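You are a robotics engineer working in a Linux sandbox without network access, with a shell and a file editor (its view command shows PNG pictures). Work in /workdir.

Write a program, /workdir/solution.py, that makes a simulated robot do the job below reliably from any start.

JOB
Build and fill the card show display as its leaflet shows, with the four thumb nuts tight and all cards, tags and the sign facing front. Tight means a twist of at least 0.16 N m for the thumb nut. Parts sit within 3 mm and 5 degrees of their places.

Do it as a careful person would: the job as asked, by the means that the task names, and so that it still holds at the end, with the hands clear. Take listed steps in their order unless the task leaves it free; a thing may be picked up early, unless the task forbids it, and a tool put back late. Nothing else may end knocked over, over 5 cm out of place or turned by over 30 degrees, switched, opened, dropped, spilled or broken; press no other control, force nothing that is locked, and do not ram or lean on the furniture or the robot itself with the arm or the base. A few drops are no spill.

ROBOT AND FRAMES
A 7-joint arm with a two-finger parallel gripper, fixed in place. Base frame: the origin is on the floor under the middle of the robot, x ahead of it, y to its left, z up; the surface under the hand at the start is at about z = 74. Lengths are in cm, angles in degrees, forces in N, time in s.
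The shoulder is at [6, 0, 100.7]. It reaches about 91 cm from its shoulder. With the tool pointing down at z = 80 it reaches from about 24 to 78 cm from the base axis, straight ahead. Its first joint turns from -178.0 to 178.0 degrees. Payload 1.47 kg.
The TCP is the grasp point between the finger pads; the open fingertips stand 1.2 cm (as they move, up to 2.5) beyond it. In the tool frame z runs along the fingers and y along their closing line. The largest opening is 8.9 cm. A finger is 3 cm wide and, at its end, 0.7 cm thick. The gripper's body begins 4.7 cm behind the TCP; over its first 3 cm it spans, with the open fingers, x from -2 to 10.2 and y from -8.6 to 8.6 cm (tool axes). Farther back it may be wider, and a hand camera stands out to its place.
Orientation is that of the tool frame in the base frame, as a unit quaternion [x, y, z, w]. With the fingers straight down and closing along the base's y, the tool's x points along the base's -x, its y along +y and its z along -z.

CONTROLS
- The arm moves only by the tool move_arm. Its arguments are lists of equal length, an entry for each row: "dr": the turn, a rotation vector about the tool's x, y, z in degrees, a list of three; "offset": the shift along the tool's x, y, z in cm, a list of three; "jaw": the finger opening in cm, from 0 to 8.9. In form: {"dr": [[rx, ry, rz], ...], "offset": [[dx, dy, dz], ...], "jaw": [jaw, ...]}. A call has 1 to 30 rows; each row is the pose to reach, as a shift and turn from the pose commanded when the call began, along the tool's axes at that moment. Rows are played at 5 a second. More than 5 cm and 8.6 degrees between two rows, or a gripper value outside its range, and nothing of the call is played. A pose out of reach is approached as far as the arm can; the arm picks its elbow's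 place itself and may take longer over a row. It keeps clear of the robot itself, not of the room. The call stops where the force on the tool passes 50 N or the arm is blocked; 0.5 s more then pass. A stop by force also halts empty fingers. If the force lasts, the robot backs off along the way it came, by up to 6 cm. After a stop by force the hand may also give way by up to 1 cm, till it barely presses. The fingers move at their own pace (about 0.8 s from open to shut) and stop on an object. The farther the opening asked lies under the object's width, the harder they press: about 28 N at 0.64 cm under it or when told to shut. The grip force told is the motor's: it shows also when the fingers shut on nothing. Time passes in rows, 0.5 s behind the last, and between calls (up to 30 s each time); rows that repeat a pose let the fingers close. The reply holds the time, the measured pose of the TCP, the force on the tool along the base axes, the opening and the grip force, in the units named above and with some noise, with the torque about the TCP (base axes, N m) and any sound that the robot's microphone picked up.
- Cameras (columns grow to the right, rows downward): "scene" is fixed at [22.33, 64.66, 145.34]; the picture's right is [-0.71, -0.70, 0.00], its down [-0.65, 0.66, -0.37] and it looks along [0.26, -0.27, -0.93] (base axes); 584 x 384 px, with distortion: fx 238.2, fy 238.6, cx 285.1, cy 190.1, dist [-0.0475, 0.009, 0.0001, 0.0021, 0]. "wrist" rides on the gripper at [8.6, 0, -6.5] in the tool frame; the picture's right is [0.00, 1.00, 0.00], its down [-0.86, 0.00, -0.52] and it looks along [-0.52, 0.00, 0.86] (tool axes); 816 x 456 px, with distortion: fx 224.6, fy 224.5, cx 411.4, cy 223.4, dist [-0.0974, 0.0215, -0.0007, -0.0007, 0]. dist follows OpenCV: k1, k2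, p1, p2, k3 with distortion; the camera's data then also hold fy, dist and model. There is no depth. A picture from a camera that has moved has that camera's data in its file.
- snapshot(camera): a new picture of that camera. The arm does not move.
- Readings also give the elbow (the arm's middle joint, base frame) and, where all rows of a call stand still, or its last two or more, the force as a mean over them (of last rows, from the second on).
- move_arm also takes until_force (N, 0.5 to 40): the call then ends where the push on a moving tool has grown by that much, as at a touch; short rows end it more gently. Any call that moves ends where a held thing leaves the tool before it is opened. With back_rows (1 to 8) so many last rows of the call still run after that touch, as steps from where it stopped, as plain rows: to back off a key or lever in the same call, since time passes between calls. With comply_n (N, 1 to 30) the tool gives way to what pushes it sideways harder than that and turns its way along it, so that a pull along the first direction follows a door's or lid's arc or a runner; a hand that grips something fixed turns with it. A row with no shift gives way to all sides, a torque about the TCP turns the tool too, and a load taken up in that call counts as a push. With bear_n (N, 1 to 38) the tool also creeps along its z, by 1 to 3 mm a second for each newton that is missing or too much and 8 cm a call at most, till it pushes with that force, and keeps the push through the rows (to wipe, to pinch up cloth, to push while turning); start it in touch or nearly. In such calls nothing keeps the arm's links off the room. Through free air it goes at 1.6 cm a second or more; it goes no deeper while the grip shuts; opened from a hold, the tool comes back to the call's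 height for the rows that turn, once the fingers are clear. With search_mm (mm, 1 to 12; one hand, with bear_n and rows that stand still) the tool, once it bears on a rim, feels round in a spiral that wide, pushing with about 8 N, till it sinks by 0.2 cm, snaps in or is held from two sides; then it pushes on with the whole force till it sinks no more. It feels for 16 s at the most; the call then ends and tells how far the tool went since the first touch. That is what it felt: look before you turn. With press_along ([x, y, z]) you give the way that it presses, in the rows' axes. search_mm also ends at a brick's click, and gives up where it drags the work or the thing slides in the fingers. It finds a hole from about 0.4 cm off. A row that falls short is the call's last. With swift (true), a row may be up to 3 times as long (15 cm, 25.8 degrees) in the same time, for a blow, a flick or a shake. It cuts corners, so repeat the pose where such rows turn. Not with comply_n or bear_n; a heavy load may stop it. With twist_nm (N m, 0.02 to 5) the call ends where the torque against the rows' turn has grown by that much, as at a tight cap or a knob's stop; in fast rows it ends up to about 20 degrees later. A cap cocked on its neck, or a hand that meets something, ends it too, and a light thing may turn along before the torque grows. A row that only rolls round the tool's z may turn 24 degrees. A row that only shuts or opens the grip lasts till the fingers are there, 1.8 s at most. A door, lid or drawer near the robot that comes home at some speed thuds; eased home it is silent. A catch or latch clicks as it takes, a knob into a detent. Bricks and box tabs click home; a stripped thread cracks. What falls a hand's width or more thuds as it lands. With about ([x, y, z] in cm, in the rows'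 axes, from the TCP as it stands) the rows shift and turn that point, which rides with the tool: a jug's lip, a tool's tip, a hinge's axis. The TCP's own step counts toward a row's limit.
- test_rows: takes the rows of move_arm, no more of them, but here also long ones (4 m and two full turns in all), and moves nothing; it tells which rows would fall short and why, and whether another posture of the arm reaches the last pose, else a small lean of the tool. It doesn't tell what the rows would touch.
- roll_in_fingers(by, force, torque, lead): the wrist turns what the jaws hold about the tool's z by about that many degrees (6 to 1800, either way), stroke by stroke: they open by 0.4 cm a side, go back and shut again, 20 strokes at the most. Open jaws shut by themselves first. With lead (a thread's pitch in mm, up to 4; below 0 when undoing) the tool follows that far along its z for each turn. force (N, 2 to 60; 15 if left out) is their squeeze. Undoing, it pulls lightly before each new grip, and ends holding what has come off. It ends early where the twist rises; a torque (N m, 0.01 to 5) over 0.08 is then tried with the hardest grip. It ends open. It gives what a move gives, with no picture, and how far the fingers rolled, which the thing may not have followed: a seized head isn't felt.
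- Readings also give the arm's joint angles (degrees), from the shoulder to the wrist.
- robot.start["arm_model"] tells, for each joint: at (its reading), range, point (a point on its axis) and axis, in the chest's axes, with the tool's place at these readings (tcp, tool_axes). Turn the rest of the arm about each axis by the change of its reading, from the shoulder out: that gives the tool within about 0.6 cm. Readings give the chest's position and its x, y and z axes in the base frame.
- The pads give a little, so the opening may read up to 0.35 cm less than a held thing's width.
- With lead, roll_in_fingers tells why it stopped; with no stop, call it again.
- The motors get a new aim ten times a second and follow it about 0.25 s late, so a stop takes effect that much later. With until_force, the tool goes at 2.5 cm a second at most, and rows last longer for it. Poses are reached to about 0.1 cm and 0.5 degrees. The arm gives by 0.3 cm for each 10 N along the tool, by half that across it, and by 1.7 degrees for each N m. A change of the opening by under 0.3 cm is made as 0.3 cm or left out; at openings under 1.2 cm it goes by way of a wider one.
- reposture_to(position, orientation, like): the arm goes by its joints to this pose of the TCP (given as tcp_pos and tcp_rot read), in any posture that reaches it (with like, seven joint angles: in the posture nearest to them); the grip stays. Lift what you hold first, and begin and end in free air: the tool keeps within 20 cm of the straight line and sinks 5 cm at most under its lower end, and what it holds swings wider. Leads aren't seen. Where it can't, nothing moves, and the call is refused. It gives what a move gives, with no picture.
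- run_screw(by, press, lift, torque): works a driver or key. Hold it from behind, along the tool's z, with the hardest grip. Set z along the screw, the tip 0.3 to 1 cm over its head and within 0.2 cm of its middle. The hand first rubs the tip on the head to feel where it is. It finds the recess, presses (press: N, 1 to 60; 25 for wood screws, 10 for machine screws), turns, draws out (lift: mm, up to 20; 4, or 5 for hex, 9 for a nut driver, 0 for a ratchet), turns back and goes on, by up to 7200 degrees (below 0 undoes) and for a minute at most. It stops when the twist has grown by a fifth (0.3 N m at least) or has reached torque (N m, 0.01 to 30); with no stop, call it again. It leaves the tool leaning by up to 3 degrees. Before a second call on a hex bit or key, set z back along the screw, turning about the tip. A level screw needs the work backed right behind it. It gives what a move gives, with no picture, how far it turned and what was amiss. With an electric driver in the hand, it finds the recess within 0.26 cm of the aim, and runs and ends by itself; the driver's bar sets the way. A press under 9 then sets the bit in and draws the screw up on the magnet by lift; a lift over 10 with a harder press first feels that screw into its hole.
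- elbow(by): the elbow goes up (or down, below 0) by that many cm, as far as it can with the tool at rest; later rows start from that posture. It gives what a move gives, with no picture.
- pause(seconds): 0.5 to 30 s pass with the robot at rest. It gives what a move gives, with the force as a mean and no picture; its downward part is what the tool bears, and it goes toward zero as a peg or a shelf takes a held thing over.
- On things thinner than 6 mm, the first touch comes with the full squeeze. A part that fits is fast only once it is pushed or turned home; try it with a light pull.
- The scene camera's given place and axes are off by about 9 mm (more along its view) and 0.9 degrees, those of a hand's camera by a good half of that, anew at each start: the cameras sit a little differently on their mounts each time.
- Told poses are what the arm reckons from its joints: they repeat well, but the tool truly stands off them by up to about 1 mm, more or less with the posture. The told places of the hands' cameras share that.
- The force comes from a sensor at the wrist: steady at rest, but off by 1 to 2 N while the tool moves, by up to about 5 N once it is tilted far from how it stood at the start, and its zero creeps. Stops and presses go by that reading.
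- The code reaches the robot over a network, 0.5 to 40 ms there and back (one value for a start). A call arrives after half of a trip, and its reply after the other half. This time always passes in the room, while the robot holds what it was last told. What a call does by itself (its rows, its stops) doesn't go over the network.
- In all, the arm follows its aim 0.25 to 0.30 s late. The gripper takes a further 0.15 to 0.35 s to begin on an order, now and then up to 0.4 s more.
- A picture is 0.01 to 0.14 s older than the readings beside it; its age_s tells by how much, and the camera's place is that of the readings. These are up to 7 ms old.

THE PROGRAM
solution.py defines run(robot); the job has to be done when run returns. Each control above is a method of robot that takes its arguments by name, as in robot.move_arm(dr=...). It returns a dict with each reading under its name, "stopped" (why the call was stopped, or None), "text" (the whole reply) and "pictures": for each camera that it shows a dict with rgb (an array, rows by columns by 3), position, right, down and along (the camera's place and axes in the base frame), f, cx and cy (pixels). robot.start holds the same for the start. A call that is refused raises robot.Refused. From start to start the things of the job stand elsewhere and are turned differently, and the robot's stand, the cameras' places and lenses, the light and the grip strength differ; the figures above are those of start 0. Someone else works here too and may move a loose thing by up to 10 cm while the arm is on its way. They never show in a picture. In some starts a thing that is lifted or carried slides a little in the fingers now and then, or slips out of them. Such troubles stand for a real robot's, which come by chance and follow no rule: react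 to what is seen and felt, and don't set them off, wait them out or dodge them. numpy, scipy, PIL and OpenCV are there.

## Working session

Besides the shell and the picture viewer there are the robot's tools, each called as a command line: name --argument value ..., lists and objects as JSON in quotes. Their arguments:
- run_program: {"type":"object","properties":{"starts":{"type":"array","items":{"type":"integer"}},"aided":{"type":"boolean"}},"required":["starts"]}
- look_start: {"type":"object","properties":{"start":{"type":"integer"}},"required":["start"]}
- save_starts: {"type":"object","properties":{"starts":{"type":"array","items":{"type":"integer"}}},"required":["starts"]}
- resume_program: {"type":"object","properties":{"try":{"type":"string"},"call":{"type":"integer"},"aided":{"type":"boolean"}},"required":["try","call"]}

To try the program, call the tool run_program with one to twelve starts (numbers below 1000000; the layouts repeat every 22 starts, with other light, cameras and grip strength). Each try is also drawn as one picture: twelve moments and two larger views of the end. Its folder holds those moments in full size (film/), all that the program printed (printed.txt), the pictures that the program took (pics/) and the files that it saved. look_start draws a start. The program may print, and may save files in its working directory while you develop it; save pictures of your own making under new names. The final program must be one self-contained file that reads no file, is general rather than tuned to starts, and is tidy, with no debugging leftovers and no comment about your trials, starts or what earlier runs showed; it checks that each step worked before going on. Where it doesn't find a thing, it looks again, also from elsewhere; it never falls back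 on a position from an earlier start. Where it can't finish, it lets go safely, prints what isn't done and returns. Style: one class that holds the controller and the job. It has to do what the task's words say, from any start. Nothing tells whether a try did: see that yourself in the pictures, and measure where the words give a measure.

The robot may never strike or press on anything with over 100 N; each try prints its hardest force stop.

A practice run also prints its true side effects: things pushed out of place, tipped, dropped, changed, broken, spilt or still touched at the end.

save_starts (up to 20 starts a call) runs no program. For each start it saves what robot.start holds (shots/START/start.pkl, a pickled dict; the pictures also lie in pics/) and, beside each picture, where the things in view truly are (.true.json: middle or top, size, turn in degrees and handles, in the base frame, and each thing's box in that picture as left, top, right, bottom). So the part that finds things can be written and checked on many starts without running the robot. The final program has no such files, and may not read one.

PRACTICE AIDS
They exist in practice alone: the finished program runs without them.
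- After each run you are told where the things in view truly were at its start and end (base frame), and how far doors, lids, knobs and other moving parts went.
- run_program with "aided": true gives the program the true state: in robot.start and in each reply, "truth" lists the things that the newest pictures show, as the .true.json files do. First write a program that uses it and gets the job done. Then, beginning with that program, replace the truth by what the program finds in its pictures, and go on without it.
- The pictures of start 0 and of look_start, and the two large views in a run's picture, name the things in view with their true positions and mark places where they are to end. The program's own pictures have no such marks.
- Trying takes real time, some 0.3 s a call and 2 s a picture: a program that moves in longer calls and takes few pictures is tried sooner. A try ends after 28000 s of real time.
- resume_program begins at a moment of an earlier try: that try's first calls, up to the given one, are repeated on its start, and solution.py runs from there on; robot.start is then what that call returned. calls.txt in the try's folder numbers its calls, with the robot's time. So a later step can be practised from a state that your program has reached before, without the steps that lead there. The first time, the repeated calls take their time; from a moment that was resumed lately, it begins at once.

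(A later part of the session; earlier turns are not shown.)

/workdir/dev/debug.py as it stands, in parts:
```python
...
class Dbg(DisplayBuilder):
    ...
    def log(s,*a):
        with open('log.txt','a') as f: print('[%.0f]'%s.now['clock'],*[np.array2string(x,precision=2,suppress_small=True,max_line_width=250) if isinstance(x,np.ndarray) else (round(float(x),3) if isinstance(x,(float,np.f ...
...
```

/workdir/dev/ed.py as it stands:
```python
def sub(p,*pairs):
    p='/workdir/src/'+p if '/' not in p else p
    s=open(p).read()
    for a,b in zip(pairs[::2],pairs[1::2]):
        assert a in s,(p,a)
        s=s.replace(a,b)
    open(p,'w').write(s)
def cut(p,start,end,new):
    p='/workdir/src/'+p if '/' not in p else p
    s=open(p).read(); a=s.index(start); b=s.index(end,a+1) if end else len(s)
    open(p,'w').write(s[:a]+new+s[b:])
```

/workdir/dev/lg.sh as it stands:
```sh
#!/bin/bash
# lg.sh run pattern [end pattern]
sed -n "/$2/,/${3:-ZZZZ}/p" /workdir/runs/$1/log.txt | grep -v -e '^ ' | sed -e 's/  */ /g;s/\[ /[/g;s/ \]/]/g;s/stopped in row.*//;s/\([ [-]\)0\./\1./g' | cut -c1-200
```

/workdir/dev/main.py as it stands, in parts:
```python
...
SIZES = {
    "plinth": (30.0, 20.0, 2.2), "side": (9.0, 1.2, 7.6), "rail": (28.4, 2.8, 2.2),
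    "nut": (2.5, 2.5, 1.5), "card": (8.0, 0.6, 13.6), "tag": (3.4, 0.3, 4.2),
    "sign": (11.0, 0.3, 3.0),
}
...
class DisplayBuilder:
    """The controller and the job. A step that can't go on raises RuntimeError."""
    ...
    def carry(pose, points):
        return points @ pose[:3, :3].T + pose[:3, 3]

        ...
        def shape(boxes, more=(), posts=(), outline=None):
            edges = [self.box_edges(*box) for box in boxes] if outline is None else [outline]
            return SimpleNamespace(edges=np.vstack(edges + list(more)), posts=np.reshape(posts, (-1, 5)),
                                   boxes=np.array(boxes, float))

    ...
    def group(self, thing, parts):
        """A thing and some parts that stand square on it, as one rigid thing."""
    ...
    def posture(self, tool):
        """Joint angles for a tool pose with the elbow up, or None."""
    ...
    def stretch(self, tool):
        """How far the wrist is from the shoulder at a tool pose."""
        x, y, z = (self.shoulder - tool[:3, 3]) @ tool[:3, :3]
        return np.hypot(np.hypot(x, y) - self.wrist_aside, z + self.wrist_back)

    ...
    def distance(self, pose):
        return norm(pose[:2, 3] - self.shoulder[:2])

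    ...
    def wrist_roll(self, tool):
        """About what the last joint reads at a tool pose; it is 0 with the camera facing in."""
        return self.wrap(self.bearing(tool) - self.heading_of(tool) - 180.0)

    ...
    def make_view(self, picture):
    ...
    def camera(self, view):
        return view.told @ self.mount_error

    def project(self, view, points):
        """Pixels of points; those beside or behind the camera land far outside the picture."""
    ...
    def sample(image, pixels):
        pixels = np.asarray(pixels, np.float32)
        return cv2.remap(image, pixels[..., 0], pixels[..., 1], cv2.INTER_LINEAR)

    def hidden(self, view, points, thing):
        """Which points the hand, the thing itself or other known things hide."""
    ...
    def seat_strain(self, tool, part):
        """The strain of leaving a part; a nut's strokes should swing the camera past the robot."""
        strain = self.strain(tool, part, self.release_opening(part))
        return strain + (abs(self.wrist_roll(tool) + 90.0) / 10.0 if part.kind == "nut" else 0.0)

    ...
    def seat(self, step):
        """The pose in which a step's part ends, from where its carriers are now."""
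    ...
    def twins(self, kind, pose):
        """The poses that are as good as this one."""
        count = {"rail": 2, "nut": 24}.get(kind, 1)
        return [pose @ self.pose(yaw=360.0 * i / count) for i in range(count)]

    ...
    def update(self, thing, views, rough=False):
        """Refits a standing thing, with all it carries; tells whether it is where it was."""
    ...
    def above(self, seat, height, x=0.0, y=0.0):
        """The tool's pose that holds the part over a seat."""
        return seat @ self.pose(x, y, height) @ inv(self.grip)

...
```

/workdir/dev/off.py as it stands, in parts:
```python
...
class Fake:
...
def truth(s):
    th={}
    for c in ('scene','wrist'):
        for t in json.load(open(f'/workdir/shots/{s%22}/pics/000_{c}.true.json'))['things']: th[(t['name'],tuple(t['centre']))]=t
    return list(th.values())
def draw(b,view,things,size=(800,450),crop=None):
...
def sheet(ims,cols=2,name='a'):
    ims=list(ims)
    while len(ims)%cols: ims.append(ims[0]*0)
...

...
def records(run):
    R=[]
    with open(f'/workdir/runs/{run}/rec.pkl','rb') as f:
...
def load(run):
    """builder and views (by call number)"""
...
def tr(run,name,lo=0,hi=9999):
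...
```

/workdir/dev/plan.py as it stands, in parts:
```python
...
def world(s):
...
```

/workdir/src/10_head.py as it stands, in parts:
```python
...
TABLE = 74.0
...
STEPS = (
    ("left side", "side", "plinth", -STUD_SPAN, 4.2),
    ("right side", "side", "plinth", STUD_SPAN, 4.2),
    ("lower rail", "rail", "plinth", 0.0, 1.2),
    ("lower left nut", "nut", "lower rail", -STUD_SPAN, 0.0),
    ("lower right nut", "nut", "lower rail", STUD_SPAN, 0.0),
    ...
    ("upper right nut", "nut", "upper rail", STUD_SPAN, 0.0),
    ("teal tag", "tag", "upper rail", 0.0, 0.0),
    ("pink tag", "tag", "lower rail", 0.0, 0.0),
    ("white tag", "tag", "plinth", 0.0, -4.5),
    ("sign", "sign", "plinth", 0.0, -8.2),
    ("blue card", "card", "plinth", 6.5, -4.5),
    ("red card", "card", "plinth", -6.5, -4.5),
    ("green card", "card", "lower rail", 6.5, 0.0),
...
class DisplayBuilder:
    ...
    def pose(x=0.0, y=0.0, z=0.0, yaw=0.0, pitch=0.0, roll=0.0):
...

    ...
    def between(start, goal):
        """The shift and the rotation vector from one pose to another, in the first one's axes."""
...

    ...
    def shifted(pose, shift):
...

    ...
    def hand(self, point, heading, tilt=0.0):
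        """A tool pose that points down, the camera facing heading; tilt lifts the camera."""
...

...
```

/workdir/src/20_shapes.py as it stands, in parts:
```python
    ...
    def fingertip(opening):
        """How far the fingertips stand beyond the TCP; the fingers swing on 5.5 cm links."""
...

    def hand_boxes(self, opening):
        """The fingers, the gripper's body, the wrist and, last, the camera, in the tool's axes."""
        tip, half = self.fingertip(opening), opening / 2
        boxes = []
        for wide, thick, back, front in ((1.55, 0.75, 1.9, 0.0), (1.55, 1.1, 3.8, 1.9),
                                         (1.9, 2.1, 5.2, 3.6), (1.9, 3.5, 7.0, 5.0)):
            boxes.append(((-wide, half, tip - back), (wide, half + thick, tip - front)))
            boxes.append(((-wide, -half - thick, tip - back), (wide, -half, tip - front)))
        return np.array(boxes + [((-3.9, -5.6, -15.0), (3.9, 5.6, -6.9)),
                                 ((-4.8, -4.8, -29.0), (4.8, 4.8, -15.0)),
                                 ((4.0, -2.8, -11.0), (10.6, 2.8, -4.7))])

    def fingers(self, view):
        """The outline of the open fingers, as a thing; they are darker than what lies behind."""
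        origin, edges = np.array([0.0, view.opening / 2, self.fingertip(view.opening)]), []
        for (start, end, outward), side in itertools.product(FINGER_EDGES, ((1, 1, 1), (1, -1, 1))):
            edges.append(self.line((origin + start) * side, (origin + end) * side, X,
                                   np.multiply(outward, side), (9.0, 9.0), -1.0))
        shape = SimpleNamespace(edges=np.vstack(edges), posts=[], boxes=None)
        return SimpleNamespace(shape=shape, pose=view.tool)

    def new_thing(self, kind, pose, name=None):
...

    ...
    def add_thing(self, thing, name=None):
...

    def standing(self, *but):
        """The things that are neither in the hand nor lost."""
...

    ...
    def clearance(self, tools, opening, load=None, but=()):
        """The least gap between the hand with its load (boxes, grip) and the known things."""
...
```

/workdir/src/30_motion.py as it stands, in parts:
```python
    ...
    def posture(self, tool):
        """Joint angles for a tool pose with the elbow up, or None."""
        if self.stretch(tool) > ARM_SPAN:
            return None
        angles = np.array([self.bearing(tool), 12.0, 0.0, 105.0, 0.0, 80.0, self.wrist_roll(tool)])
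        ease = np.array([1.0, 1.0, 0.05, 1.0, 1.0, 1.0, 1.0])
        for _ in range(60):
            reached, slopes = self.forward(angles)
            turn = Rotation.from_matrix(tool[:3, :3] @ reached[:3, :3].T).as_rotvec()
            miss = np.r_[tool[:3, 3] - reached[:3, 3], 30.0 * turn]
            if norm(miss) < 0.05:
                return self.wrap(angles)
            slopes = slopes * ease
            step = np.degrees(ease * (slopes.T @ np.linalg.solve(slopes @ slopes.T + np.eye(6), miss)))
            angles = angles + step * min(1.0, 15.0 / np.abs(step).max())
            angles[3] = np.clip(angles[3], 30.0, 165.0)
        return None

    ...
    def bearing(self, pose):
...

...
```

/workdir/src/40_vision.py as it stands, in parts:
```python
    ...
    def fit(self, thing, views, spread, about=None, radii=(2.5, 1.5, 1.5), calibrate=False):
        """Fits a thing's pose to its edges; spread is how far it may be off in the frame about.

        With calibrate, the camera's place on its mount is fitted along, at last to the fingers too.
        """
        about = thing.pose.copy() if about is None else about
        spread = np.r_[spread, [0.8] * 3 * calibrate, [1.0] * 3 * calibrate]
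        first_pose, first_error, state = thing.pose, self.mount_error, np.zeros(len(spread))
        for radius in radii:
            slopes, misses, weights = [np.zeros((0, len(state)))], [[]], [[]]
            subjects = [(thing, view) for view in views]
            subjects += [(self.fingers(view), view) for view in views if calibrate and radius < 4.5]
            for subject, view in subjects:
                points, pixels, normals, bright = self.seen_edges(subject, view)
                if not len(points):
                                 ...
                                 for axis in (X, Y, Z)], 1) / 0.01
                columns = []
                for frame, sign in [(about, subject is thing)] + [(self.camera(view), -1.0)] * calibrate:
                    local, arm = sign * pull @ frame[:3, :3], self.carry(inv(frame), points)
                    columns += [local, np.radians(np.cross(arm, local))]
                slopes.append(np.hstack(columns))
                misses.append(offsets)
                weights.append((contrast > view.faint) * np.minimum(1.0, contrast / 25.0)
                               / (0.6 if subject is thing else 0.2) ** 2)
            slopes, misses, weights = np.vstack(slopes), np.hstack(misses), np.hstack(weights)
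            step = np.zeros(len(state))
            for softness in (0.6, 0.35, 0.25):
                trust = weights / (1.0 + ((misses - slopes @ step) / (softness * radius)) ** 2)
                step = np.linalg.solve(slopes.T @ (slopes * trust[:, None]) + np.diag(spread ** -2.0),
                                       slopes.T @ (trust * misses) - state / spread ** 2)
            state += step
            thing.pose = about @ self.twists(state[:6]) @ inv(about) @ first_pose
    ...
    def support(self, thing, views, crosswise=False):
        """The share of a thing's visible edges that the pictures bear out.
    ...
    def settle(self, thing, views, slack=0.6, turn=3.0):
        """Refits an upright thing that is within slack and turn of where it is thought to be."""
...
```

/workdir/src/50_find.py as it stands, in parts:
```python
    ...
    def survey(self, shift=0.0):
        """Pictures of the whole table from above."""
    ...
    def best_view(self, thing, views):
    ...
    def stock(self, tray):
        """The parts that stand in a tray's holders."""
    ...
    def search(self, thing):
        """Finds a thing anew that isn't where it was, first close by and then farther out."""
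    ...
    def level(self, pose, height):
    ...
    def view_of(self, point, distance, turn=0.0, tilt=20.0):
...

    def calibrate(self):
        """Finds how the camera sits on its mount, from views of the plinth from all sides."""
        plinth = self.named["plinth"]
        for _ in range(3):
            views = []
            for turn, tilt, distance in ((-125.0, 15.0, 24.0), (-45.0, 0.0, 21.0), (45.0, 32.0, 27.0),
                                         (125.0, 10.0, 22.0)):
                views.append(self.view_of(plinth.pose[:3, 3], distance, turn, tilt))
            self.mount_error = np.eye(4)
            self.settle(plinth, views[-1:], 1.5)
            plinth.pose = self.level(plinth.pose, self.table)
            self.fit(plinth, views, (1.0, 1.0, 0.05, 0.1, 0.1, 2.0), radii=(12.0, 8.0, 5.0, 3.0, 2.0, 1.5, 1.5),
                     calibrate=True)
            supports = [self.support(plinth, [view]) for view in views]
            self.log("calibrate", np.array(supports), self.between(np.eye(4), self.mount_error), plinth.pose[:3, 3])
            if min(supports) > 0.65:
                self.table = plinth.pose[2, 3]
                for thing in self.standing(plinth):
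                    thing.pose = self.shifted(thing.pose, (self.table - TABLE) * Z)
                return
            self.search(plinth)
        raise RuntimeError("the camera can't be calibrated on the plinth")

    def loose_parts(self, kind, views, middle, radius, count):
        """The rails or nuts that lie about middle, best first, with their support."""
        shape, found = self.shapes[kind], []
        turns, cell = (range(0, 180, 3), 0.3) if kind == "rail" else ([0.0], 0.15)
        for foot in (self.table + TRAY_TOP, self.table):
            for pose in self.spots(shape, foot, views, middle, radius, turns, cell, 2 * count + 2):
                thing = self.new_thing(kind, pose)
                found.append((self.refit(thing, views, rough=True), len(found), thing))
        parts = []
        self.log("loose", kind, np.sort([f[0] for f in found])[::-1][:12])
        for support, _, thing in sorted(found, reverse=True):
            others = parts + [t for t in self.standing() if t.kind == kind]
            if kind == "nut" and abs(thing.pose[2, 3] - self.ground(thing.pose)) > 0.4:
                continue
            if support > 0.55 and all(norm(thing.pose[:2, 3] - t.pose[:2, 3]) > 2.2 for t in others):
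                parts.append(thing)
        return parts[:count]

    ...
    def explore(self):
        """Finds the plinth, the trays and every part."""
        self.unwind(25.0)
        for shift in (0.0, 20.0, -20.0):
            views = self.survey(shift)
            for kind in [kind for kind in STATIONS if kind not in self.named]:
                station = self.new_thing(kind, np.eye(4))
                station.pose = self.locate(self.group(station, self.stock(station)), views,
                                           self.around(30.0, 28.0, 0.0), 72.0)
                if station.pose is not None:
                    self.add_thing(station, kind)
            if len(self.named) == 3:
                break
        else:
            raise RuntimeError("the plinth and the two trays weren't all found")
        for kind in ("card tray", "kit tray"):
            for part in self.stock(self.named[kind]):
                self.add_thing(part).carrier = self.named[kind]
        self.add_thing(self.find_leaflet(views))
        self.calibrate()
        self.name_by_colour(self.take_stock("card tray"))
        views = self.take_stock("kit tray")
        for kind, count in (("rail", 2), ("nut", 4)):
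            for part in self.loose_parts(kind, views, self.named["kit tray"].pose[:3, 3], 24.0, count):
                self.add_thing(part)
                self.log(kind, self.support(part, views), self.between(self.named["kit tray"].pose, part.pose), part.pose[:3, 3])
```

View /workdir/view/a.png

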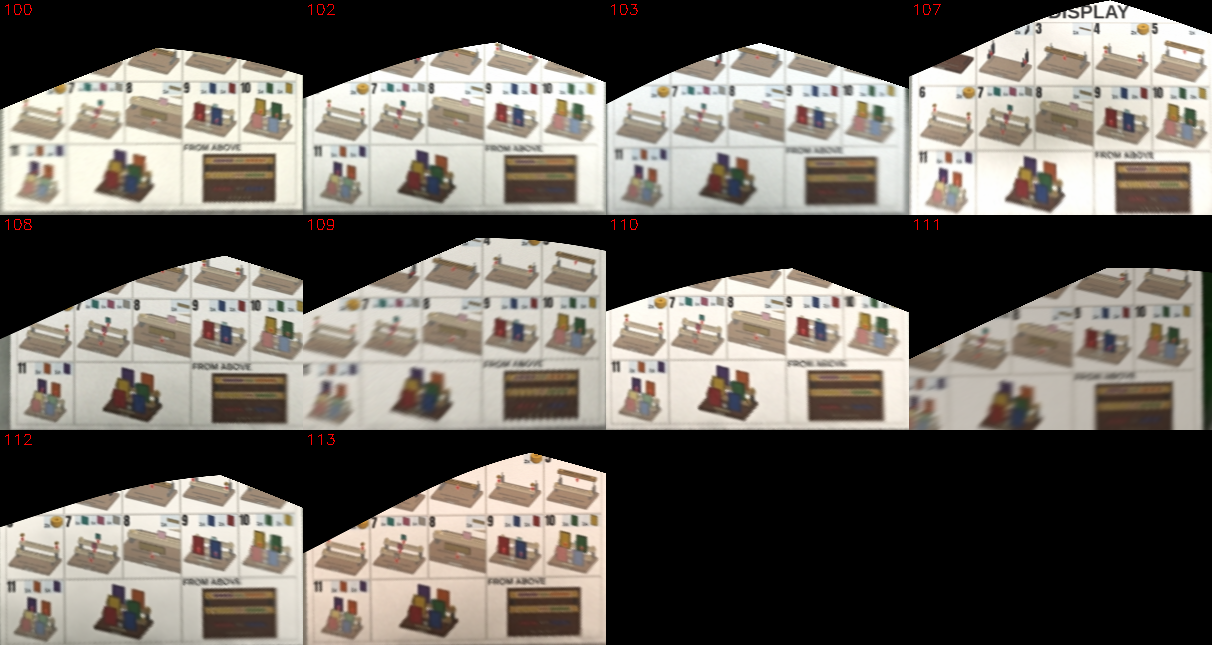

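```bash
cd /workdir/dev && cat > f1.py <<'E'
from off import *
from collections import Counter
print(sorted({t['name'] for s in range(22) for t in truth(s)}))
for s in range(22):
    T=truth(s); c=[t for t in T if any(w in t['name'] for w in('card slab','tag','sign'))]
    print(s,dict(Counter(t.get('yaw',t.get('turn')) for t in c)),[ (t.get('yaw',t.get('turn'))) for t in T if 'stepped' in t['name']],end=' ; ')
E
python3 f1.py; cat plan.py
```

```text
['blue card slab', 'display plinth', 'display sign', 'green card slab', 'orange card slab', 'pink price tag', 'purple card slab', 'red card slab', 'slotted rail', 'stepped side', 'teal price tag', 'thumb nut', 'white price tag', 'yellow card slab']
0 {-45.0: 10} [-45.0, -45.0] ; 1 {-47.0: 10} [-47.0, -47.0] ; 2 {-54.0: 10} [-34.0, -34.0] ; 3 {-47.0: 10} [-47.0, -47.0] ; 4 {-39.0: 10} [-47.0, -47.0] ; 5 {-45.0: 10} [-42.0, -42.0] ; 6 {-45.0: 10} [-45.0, -45.0] ; 7 {-45.0: 10} [-45.0, -45.0] ; 8 {-90.0: 10} [-88.0, -88.0] ; 9 {-45.0: 10} [-40.0, -40.0] ; 10 {-90.0: 10} [-88.0, -88.0] ; 11 {-85.0: 10} [-86.0, -86.0] ; 12 {-45.0: 10} [-43.0, -43.0] ; 13 {-45.0: 10} [-45.0, -45.0] ; 14 {-45.0: 10} [-41.0, -41.0] ; 15 {-45.0: 10} [-48.0, -48.0] ; 16 {-44.0: 10} [-46.0, -46.0] ; 17 {-45.0: 10} [-36.0, -36.0] ; 18 {-89.0: 10} [-91.0, -91.0] ; 19 {-91.0: 10} [-89.0, -89.0] ; 20 {-46.0: 10} [-45.0, -45.0] ; 21 {-44.0: 10} [-39.0, -39.0] ; from off import *
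def world(s):
    b=mk(s); T=truth(s); g=lambda n:[t for t in T if t['name']==n]
    P=g('display plinth')[0]; b.add_thing(b.new_thing('plinth',b.pose(*P['centre'][:2],74,P['yaw'])),'plinth')
    for n,(x,y) in (('blue card slab',CARD_HOLDERS[0]),('teal price tag',TAG_HOLDERS[0])):
        if g(n): c=g(n)[0]; break
    tr=b.add_thing(b.new_thing('card tray',b.pose(*c['centre'][:2],74,c['yaw'])@b.pose(-x,-y)),'card tray')
    for (k,p),n in zip(b.stock('card tray'),['blue card','orange card','green card','red card','purple card','yellow card','teal tag','white tag','pink tag','sign']):
        b.add_thing(b.new_thing(k,tr.pose@p),n).carrier=tr
    for st in STEPS[:8]:
        b.add_thing(b.new_thing(st[1],b.seat(st)),st[0])
    return b
if __name__=='__main__':
  for s in range(22):
    b=world(s); out=[]; t0=time.time()
    for st in STEPS[8:]:
        part=b.named[st[0]]; seat=b.seat(st)
        c,G,o=b.best_grasp(part,[seat]); tag=''
        if G is None: c,G,o=b.best_grasp(part,[]); tag='P'
        out.append('%s:%s'%(st[0][:3],'NONE' if G is None else '%s%d/%.0f'%(tag,round(np.degrees(np.arcsin(-G[0,2]))),c)))
        part.pose=seat
    print(s,*out,'%.1fs'%(time.time()-t0))
```

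```bash
cd /workdir && grep ' roll ' runs/016_start109/log.txt | head -4 | cut -c1-420; grep -e roll_in -e tighten runs/016_start109/calls.log | head -6 | sed -e 's/ ; tcp_pos.*joint angles/ J/' | cut -c1-200;  dev/lg.sh 016_start107 'STEP lower right' FAIL | head -8; ls runs/016_start107/*.pkl | tr '\n' ' '
```

```text
[329]   roll ['', 'fingers rolled: 1180.0', 'strokes: 7'] [  -0.08   -0.06    2.91   76.61 -162.75   -1.44]
[389]   roll ['', 'fingers rolled: 900.0', 'strokes: 6'] [ -0.12  -0.2    2.91 -76.83 162.27   1.08]
[412]   roll ['', 'fingers rolled: 84.0', 'strokes: 3', 'stopped: the twist at the wrist rose to the torque asked for'] [  -0.04   -0.08    2.89 -156.6    87.82    0.54]
[521]   roll ['', 'fingers rolled: 1170.0', 'strokes: 7'] [  -0.14   -0.04    3.13   68.01 -166.16    0.36]
141 roll_in_fingers place {'by': 1800.0, 'force': 15.0, 'torque': 0.22, 'lead': 1.0} | clock: 328.9 J: [67.4, 31.6, -16.7, 97.6, 12.1, 52.1, 175.2] ; fingers rolled: 1180.0 ; strokes: 7
142 roll_in_fingers place {'by': 1800.0, 'force': 15.0, 'torque': 0.22, 'lead': 1.0} | clock: 389.2 J: [68.8, 31.4, -18.0, 98.4, 12.3, 51.4, 175.0] ; fingers rolled: 900.0 ; strokes: 6
143 roll_in_fingers place {'by': 1800.0, 'force': 15.0, 'torque': 0.22, 'lead': 1.0} | clock: 412.4 J: [57.0, 30.6, -4.2, 97.8, 3.3, 51.4, 109.9] ; fingers rolled: 84.0 ; strokes: 3 ; stopped: the twi
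173 roll_in_fingers place {'by': 1800.0, 'force': 15.0, 'torque': 0.22, 'lead': 1.0} | clock: 520.9 J: [4.3, -17.3, 45.5, 153.2, 18.9, 41.2, 169.4] ; fingers rolled: 1170.0 ; strokes: 7
174 roll_in_fingers place {'by': 1800.0, 'force': 15.0, 'torque': 0.22, 'lead': 1.0} | clock: 583.6 J: [3.5, -17.0, 46.3, 153.7, 19.7, 39.9, 169.2] ; fingers rolled: 900.0 ; strokes: 6
175 roll_in_fingers place {'by': 1800.0, 'force': 15.0, 'torque': 0.22, 'lead': 1.0} | clock: 606.5 J: [17.3, -14.2, 32.1, 154.0, 12.7, 38.8, 83.5] ; fingers rolled: 84.0 ; strokes: 3 ; stopped: the t
[436] STEP lower right nut
[436] pick None [. . 2.74] .0 4.1
[442] update nut .794 .703 [-.11 .01 -.02 . -. .]
[446] gripped 2.31 [.07 -.63 .66] [.06 .04 .01] [.02 .01 . -. . -.09] [7.1 21.6 -33.1 128.6 20.7 34.8 -11.4]
[448] lifted 2.31 [.2 -.8 -.2] [.11 .01 .01] T:-12.9 -2.1 -1.4 tilt 0 !!
[454] align plinth .926 .828 [.05 .21 -.03 -.45 .41 .06]
[454] SAVED retry1 call 176
[454] RETRY a place is out of reach []
runs/016_start107/rec.pkl runs/016_start107/state_explored.pkl runs/016_start107/state_left_side.pkl runs/016_start107/state_lower_left_nut.pkl runs/016_start107/state_lower_rail.pkl runs/016_start107/state_retry1.pkl runs/016_start107/state_retry2.pkl runs/016_start107/state_retry3.pkl runs/016_start107/state_retry4.pkl runs/016_start107/state_right_side.pkl 
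```

```bash
cd /workdir/dev && cat > e1.py <<'E'
from ed import *
cut('20_shapes.py','    def hand_boxes','    def fingers','''    def hand_boxes(self, opening):
        """The fingers, their links, the body, the wrist and, last, the camera, in the tool's axes."""
        tip, half = self.fingertip(opening), opening / 2
        boxes = []
        for wide, thick, back, front in ((1.5, 0.85, tip - 1.9, tip), (1.5, 1.15, tip - 3.9, tip - 1.7),
                                         (1.9, 2.0, tip - 5.6, tip - 3.8), (1.9, 3.2, -5.0, tip - 5.2),
                                         (1.5, min(5.1, 8.6 - half), -7.7, -3.7)):
            boxes.append(((-wide, half, min(back, front - 0.1)), (wide, half + thick, front)))
            boxes.append(((-wide, -half - thick, min(back, front - 0.1)), (wide, -half, front)))
        return np.array(boxes + [((-2.0, -4.0, -7.0), (4.0, 4.0, -4.7)),
                                 ((-3.9, -5.6, -15.0), (3.9, 5.6, -6.9)),
                                 ((-4.8, -4.8, -29.0), (4.8, 4.8, -15.0)),
                                 ((4.0, -2.8, -11.0), (10.6, 2.8, -4.7))])

''')
sub('20_shapes.py','''            boxes.append(((-wide, half, min(back, front - 0.1)), (wide, half + thick, front)))
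            boxes.append(((-wide, -half - thick, min(back, front - 0.1)), (wide, -half, front)))''','''            boxes.append(((-wide, half, back), (wide, half + thick, front)))
            boxes.append(((-wide, -half - thick, back), (wide, -half, front)))''')
sub('10_head.py','''    ("teal tag", "tag", "upper rail", 0.0, 0.0),
    ("pink tag", "tag", "lower rail", 0.0, 0.0),
    ("white tag", "tag", "plinth", 0.0, -4.5),
''','''    ("white tag", "tag", "plinth", 0.0, -4.5),
    ("pink tag", "tag", "lower rail", 0.0, 0.0),
    ("teal tag", "tag", "upper rail", 0.0, 0.0),
''')
sub('40_vision.py','/ (0.6 if subject is thing else 0.2) ** 2','/ (0.6 if subject is thing else 0.3) ** 2','[0.8] * 3 * calibrate, [1.0] * 3 * calibrate','[0.5] * 3 * calibrate, [0.3] * 3 * calibrate')
cut('50_find.py','    def calibrate','    def loose_parts','''    def calibrate(self, overviews):
        """Finds how the camera sits on its mount, from views of the plinth from all sides."""
        plinth, spread = self.named["plinth"], (1.0, 1.0, 0.05, 0.1, 0.1, 2.0)
        for _ in range(3):
            views = [self.view_of(plinth.pose[:3, 3], *angle) for angle in (
                (24.0, -125.0, 15.0), (21.0, -45.0, 0.0), (27.0, 45.0, 32.0), (22.0, 125.0, 10.0))]
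            self.mount_error = np.eye(4)
            self.settle(plinth, views[-1:], 1.5)
            plinth.pose = self.level(plinth.pose, self.table)
            self.fit(plinth, views, spread, radii=(12.0, 8.0, 5.0, 3.0, 2.0, 1.5), calibrate=True)
            self.fit(plinth, views + overviews, spread, radii=(4.0, 4.0, 3.0, 2.0, 1.5, 1.5), calibrate=True)
            supports = [self.support(plinth, [view]) for view in views + [self.best_view(plinth, overviews)]]
            self.log("calibrate", np.array(supports), self.between(np.eye(4), self.mount_error), plinth.pose[:3, 3])
            if np.median(supports) > 0.75 and min(supports) > 0.5:
                self.table = plinth.pose[2, 3]
                for thing in self.standing(plinth):
                    thing.pose = self.shifted(thing.pose, (self.table - TABLE) * Z)
                return
            self.search(plinth)
            overviews = self.survey()
        raise RuntimeError("the camera can't be calibrated on the plinth")

''')
sub('50_find.py','self.calibrate()','self.calibrate(views)')
E
python3 e1.py; python3 - <<'E'
import re
s=open('/workdir/dev/plan.py').read()
s=s.replace('''    for (k,p),n in zip(b.stock('card tray'),''','''    for p,n in zip(b.stock(tr),''').replace("b.add_thing(b.new_thing(k,tr.pose@p),n)","b.add_thing(p,n)")
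s=s.replace('''    for st in STEPS[8:]:''','''    sw=[]
    for st in STEPS[:8]:
        if st[1]=='nut':
            nut=b.named[st[0]]; T=[b.hand(nut.pose[:3,3]+(.85+b.fingertip(2.4))*Z,h) for h in range(0,360,10)]
            sw.append(b.clearance(T,3.2,but=[t for t in b.things if t.kind in('nut','rail','side','plinth')]).min())
    out.append(np.round(sw,1))
    for st in STEPS[8:]:''')
open('/workdir/dev/plan.py','w').write(s)
E
python3 plan.py
```

```text
0 [ 6.4  7.5  9.4 11.5] whi:0/1 pin:0/1 tea:0/1 sig:10/4 blu:0/1 red:10/4 gre:0/2 yel:P60/11 ora:0/1 pur:P30/6 0.1s
1 [ 4.2  7.5  7.6 11.5] whi:0/1 pin:0/1 tea:0/1 sig:0/7 blu:0/1 red:10/4 gre:10/2 yel:P45/8 ora:0/1 pur:P20/5 0.2s
2 [ 7.5  7.5 11.5 11.5] whi:0/3 pin:0/3 tea:0/4 sig:0/2 blu:0/0 red:0/0 gre:0/0 yel:10/2 ora:0/0 pur:0/0 0.1s
3 [ 5.1  7.5  7.6 11.5] whi:0/1 pin:0/1 tea:0/1 sig:0/1 blu:0/1 red:0/1 gre:0/1 yel:10/4 ora:0/1 pur:0/1 0.1s
4 [ 7.5  7.5 11.5 11.5] whi:0/4 pin:0/3 tea:0/3 sig:0/4 blu:0/0 red:0/0 gre:0/0 yel:P20/5 ora:0/0 pur:0/2 0.2s
5 [ 6.6  7.5  7.6 11.5] whi:0/3 pin:0/1 tea:0/1 sig:0/5 blu:0/2 red:0/1 gre:0/1 yel:P20/4 ora:0/1 pur:10/2 0.2s
6 [ 5.4  7.5  7.8 11.5] whi:0/1 pin:0/1 tea:0/1 sig:10/4 blu:0/0 red:P20/4 gre:10/3 yel:P45/10 ora:0/2 pur:P30/7 0.2s
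7 [ 7.5  6.6 11.5 10.6] whi:0/1 pin:0/1 tea:0/2 sig:0/1 blu:0/1 red:10/3 gre:0/2 yel:P30/6 ora:0/1 pur:P20/4 0.2s
8 [ 5.4  7.5  7.6 11.5] whi:0/5 pin:0/2 tea:0/1 sig:-10/9 blu:0/3 red:0/2 gre:0/1 yel:0/1 ora:0/1 pur:0/1 0.2s
9 [ 5.4  7.5  7.6 11.5] whi:0/3 pin:0/1 tea:0/1 sig:0/5 blu:0/2 red:0/1 gre:0/1 yel:10/2 ora:0/1 pur:0/1 0.1s
10 [ 4.9  7.5  7.6 11.5] whi:0/4 pin:0/1 tea:0/4 sig:0/7 blu:0/1 red:0/2 gre:0/1 yel:0/1 ora:0/1 pur:0/1 0.2s
11 [ 6.6  7.5  7.6 11.5] whi:0/6 pin:0/2 tea:0/4 sig:0/7 blu:0/3 red:0/4 gre:0/1 yel:0/1 ora:0/1 pur:0/1 0.2s
12 [ 7.5  7.5 11.5 11.5] whi:0/1 pin:0/1 tea:0/1 sig:0/3 blu:0/0 red:P20/4 gre:10/2 yel:P45/9 ora:0/1 pur:P30/6 0.2s
13 [ 7.5  7.5 11.5 11.5] whi:0/4 pin:0/3 tea:0/3 sig:0/4 blu:0/0 red:0/0 gre:0/0 yel:10/3 ora:0/0 pur:0/1 0.1s
14 [ 7.5  7.5 11.5 11.5] whi:0/2 pin:0/2 tea:0/3 sig:0/1 blu:0/0 red:0/1 gre:0/0 yel:P30/6 ora:0/0 pur:10/3 0.1s
15 [ 7.5  5.4 11.5  6.7] whi:-10/6 pin:0/1 tea:0/1 sig:0/1 blu:0/1 red:0/2 gre:0/1 yel:P30/6 ora:0/1 pur:10/4 0.2s
16 [7.5 7.5 6.8 7.6] whi:-10/3 pin:0/3 tea:-10/5 sig:0/1 blu:0/1 red:10/2 gre:0/1 yel:P30/6 ora:0/1 pur:P20/4 0.2s
17 [ 7.5  5.4 11.5  7. ] whi:-10/5 pin:0/1 tea:0/1 sig:0/2 blu:0/1 red:10/3 gre:0/2 yel:P45/8 ora:0/1 pur:P20/5 0.2s
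18 [ 7.5  7.5 11.5 11.5] whi:0/3 pin:0/2 tea:0/2 sig:0/3 blu:0/1 red:0/1 gre:0/0 yel:P20/5 ora:0/0 pur:10/3 0.2s
19 [ 7.5  7.5 11.5 11.5] whi:0/6 pin:0/4 tea:0/5 sig:0/6 blu:-10/3 red:0/0 gre:-10/2 yel:0/0 ora:0/1 pur:0/0 0.2s
20 [ 7.5  7.5 10.6  7.6] whi:0/1 pin:0/1 tea:0/1 sig:0/1 blu:0/1 red:0/1 gre:0/1 yel:P20/5 ora:0/1 pur:10/2 0.1s
21 [ 7.5  7.5 11.5 11.5] whi:0/4 pin:0/3 tea:0/3 sig:0/4 blu:0/0 red:0/0 gre:0/0 yel:0/2 ora:0/0 pur:0/0 0.1s
```

```bash
cd /workdir/dev && cat >> off.py <<'E'
def state(run,tag):
    import re
    n=int(re.search(r'SAVED %s call (\d+)'%tag,open(f'/workdir/runs/{run}/log.txt').read()).group(1))
    b=DisplayBuilder.__new__(DisplayBuilder); b.__dict__.update(pickle.load(open(f'/workdir/runs/{run}/state_{tag}.pkl','rb')))
    with open(f'/workdir/runs/{run}/rec.pkl','rb') as f:
        for i in range(n+1):
            r=pickle.load(f)
            if i and not isinstance(r[2],str) and 'tcp_pos' in r[2]: b.now=r[2]
    b.robot=Fake(None); b.chk=lambda *a:''; return b
E
cat > t.py <<'E'
from off import *
b=state('016_start107','retry1'); st=STEPS[4]; seat=b.seat(st); print(seat[:3,3],b.distance(seat),b.shoulder)
for tw in b.twins('nut',seat)[::2]:
    T=tw@inv(b.grip); print(round(b.wrist_roll(T)),round(b.seat_strain(T,b.held),1),b.posture(T),b.posture(b.above(tw,2.8)), round(b.stretch(T),1))
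E
python3 t.py; grep -o 'joints allow[^;]*' ../runs/016_start107/calls.log | head -2; python3 -c "
import pickle; print(pickle.load(open('/workdir/shots/0/start.pkl','rb'))['arm_model']['range'])"
```

```text
[31.76 -6.93 80.49] 26.67322016987308 [  6.     0.   100.71]
15 inf None None 20.4
-15 inf None None 20.4
-45 inf None None 20.4
-75 inf None None 20.4
-105 inf None None 20.4
-135 inf None None 20.4
-165 inf None None 20.4
165 inf None None 20.4
135 inf None None 20.4
105 inf None None 20.4
75 inf None None 20.4
45 inf None None 20.4
[[-175.0, 175.0], [-116.0, 118.0], [-175.0, 175.0], [-3.0, 181.0], [-175.0, 175.0], [-95.0, 178.0], [-175.0, 175.0]]
```

```bash
cd /workdir/dev && sed -i 's/np.clip(angles\[3\], 30.0, 165.0)/np.clip(angles[3], 30.0, 178.0)/' ../src/30_motion.py && python3 t.py | head -4; python3 - <<'E'
from plan import *
for s in range(22):
    b=world(s); o=[]
    for st in STEPS[:8]:
        if st[1]=='nut':
            T=b.hand(b.seat(st)[:3,3]+3*Z,b.bearing(b.seat(st))+180); a=b.posture(T); o.append('%.0f/%s'%(b.distance(T),None if a is None else round(a[3])))
    print(s,*o,end=' ; ')
E
```

```text
[31.76 -6.93 80.49] 26.67322016987308 [  6.     0.   100.71]
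15 17.4 [-15.07 -27.46  -0.   167.45  -0.01  40.    14.95] [-15.07 -32.54  -0.   165.26  -0.01  47.27  14.95] 20.4
-15 14.4 [-15.06 -27.46  -0.   167.46  -0.01  40.   -15.04] [-15.06 -32.55  -0.   165.27  -0.01  47.27 -15.04] 20.4
-45 11.6 [-15.05 -27.48  -0.   167.47  -0.    40.   -45.03] [-15.05 -32.56  -0.   165.28  -0.    47.28 -45.03] 20.4
0 61/91 48/124 66/72 54/108 ; 1 59/95 53/112 65/75 59/93 ; 2 66/73 41/141 65/73 40/140 ; 3 57/103 56/106 63/83 62/86 ; 4 65/75 40/141 67/68 42/135 ; 5 46/130 45/132 51/115 50/117 ; 6 61/92 46/128 65/74 52/113 ; 7 49/122 44/135 44/131 38/144 ; 8 44/135 41/141 49/120 46/126 ; 9 49/123 42/138 54/108 48/123 ; 10 44/134 47/128 50/118 52/113 ; 11 40/142 43/136 46/127 48/122 ; 12 65/78 46/130 62/87 41/137 ; 13 62/88 37/148 63/81 39/142 ; 14 63/85 40/142 61/88 37/145 ; 15 51/119 55/108 45/130 50/119 ; 16 40/142 62/88 44/131 65/76 ; 17 48/125 56/106 42/135 51/116 ; 18 59/97 35/151 61/88 39/142 ; 19 51/117 27/167 53/111 29/159 ; 20 39/145 64/80 39/142 64/77 ; 21 59/97 34/154 60/92 36/148 ; 
```

```bash
cd /workdir/dev && sed -i 's/np.clip(angles\[3\], 30.0, 178.0)/np.clip(angles[3], 30.0, 175.0)/' ../src/30_motion.py && cat >> off.py <<'E'
def setworld(b,r):
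    W=r['world']; b.things=[b.new_thing(w[0],w[2],w[1]) for w in W]; b.named={t.name:t for t in b.things if t.name}; b.held=b.lost=None
    for t,w in zip(b.things,W):
        t.carrier=None if w[3] is None else b.things[w[3]]
        if w[4]: b.held=t; b.grip=r['held'][2]
        if w[5]: b.lost=t
    b.mount_error=r['mount_error']; b.table=r['table']
def snaps(run):
    R=records(run); b=DisplayBuilder(Fake(R[0])); b.chk=lambda *a:''
    for i,(c,a,r) in enumerate(R[1:],1):
        if isinstance(r,str): continue
        if 'tcp_pos' in r: b.now=r
        if c=='snapshot':
            setworld(b,r); v=b.make_view(r['pictures']['wrist']); v.truth=r.get('truth'); v.n=i; v.r=r; yield b,v
E
cat > t.py <<'E'
from off import *
best={}
for b,v in snaps('016_start109'):
    if v.n<39: continue
    for t in b.standing():
        if t.kind in('card','tag','sign'):
            L,T,H=SIZES[t.kind]; nm=t.name or 'sign'
            for s in (-1,1):
                k=.07 if t.kind=='card' else .03
                x,z=np.meshgrid(-s*np.arange(-L/2,L/2,k),np.arange(H,0,-k)); Q=b.carry(t.pose,np.stack([x,0*x+s*T/2,z],-1))
                eye=b.carry(inv(t.pose),b.camera(v)[:3,3])-[0,0,H/2]
                if s*eye[1]<=0: continue
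                q=Q[::12,::12].reshape(-1,3); uv=b.project(v,q); ok=(uv>0).all(1)&(uv<[816,456]).all(1)&~b.hidden(v,q,t)
                sc=ok.mean()**3*abs(eye[1])/norm(eye)**3
                if sc>best.get((nm,s),(0,))[0]: best[nm,s]=sc,np.clip(b.sample(v.image,b.project(v,Q))[...,::-1],0,255).astype(np.uint8)
S=np.zeros((620,1230,3),np.uint8)
for s in (-1,1):
    x=0
    for (nm,ss),(sc,im) in sorted(best.items()):
        if ss==s and nm!='sign': S[(s>0)*200:(s>0)*200+im.shape[0],x:x+im.shape[1]]=im; x+=im.shape[1]+4
    im=best['sign',s][1]; S[410:410+im.shape[0],(s>0)*400:(s>0)*400+im.shape[1]]=im
cv2.imwrite('/workdir/view/a.png',S[:520,:1100])
E
python3 t.py
```

```text
(no output)
```

View /workdir/view/a.png

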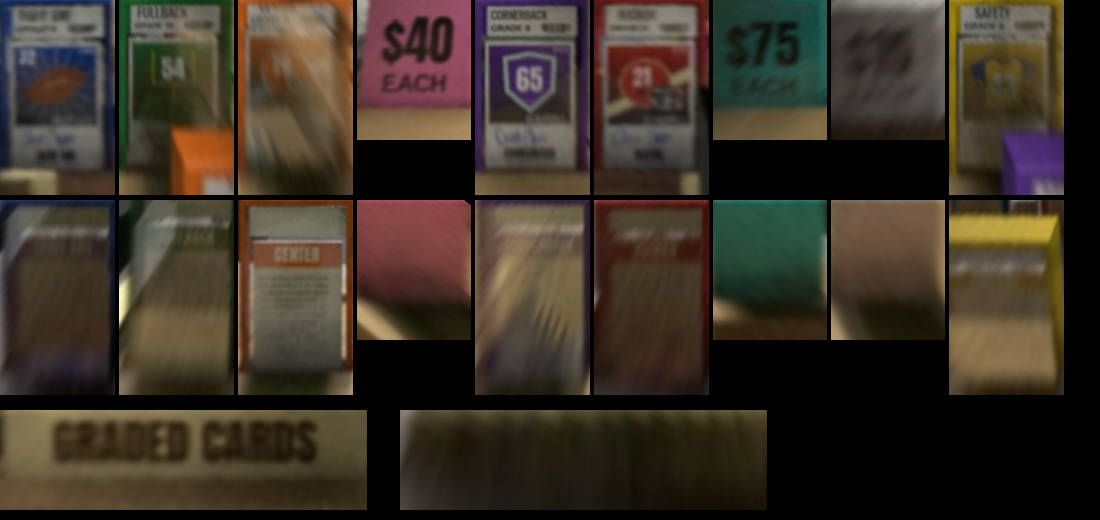

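```bash
cd /workdir/dev && cat > t.py <<'E'
from off import *
ims=[]
for run,c,t0 in (('016_start102',[52.3,12.5,76.1],3),('016_start111',[27.7,39.4,76.3],3)):
    V=[v for b,v in snaps(run) if b.lost is not None]
    b,_=next(snaps(run)); b.mount_error=V[-1].r['mount_error']
    for v in V[-3:]:
        uv=b.project(v,np.array([c]))[0]; h=50 if 'start102' in run else 80
        ims.append(draw(b,v,[],(400,300),(uv[0]-h*4/3,uv[1]-h,uv[0]+h*4/3,uv[1]+h)))
sheet(ims,3)
E
python3 t.py
```

```text
(no output)
```

View /workdir/view/a.png

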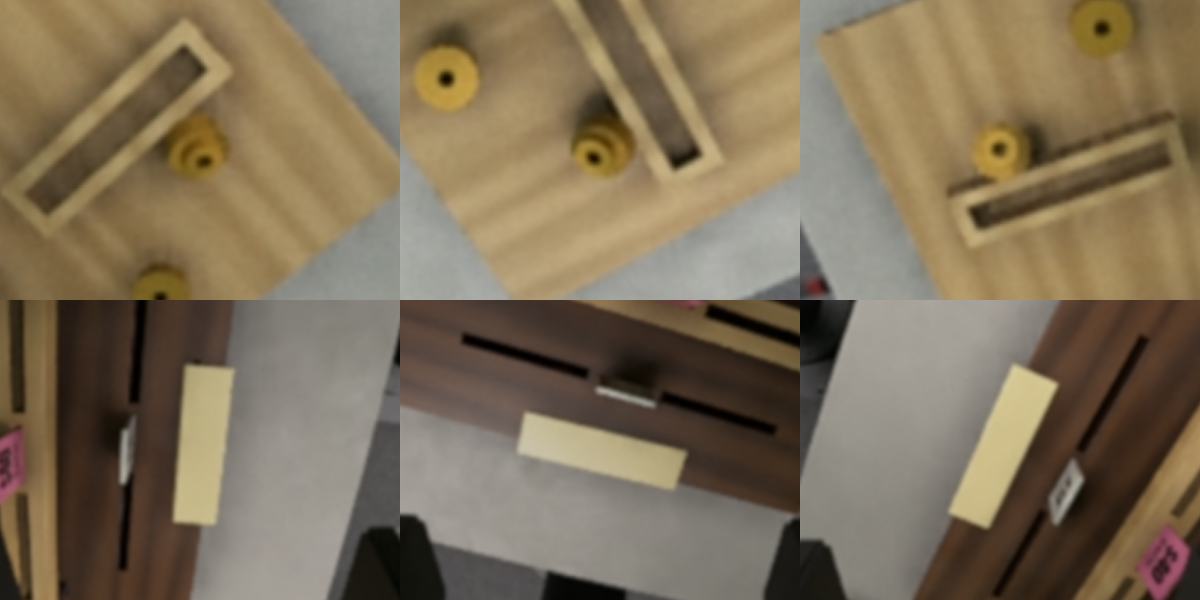

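```bash
cd /workdir/dev && cat > drops.py <<'E'
from off import *
import glob
for d in sorted(glob.glob('/workdir/runs/%s*'%sys.argv[1])):
    run=os.path.basename(d)
    if 'slipped' not in open(d+'/log.txt').read(): continue
    R=records(run); g=None; prev=None
    for i,x in enumerate(R[1:],1):
        r=x[2]
        if isinstance(r,str) or 'tcp_pos' not in r: continue
        if not r.get('held'): g=r
        elif 'left the tool' in (r['stopped'] or '') or r['gripper_width']<.1:
            D=np.array(r['tcp_pos'])-g['tcp_pos']; print(run,i,r['held'][0],'dt %.1f'%(r['clock']-g['clock']),'up %.1f side %.1f'%(D[2],norm(D[:2])),len(x[1]['offset']),r['stopped'][:60] if r['stopped'] else None)
E
python3 drops.py 01[2-6]
```

```text
015_start100 542 card dt 5.1 up 12.2 side 0.7 18 stopped in row 5: the held thing left the tool; the commande
015_start101 531 card dt 5.3 up 15.9 side 0.1 26 stopped in row 7: the held thing left the tool; the commande
015_start102 84 side dt 4.5 up 9.3 side 1.2 22 stopped in row 5: the held thing left the tool; the commande
016_start102 102 rail dt 3.7 up 12.1 side 0.1 21 stopped in row 5: the held thing left the tool; the commande
016_start102 192 nut dt 3.8 up 13.3 side 0.1 24 stopped in row 6: the held thing left the tool; the commande
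016_start102 242 nut dt 4.0 up 14.6 side 0.0 28 stopped in row 6: the held thing left the tool; the commande
016_start110 294 tag dt 4.2 up 12.6 side 0.1 21 stopped in row 5: the held thing left the tool; the commande
016_start111 456 rail dt 4.8 up 18.8 side 2.5 25 stopped in row 10: the held thing left the tool; the command
016_start111 935 sign dt 3.0 up 3.0 side 0.7 3 stopped in row 3: the held thing left the tool; the commande
016_start111 1011 sign dt 3.1 up 3.0 side 0.7 3 stopped in row 3: the held thing left the tool; the commande
016_start112 646 card dt 3.4 up 3.1 side 0.7 3 stopped in row 3: the held thing left the tool; the commande
```

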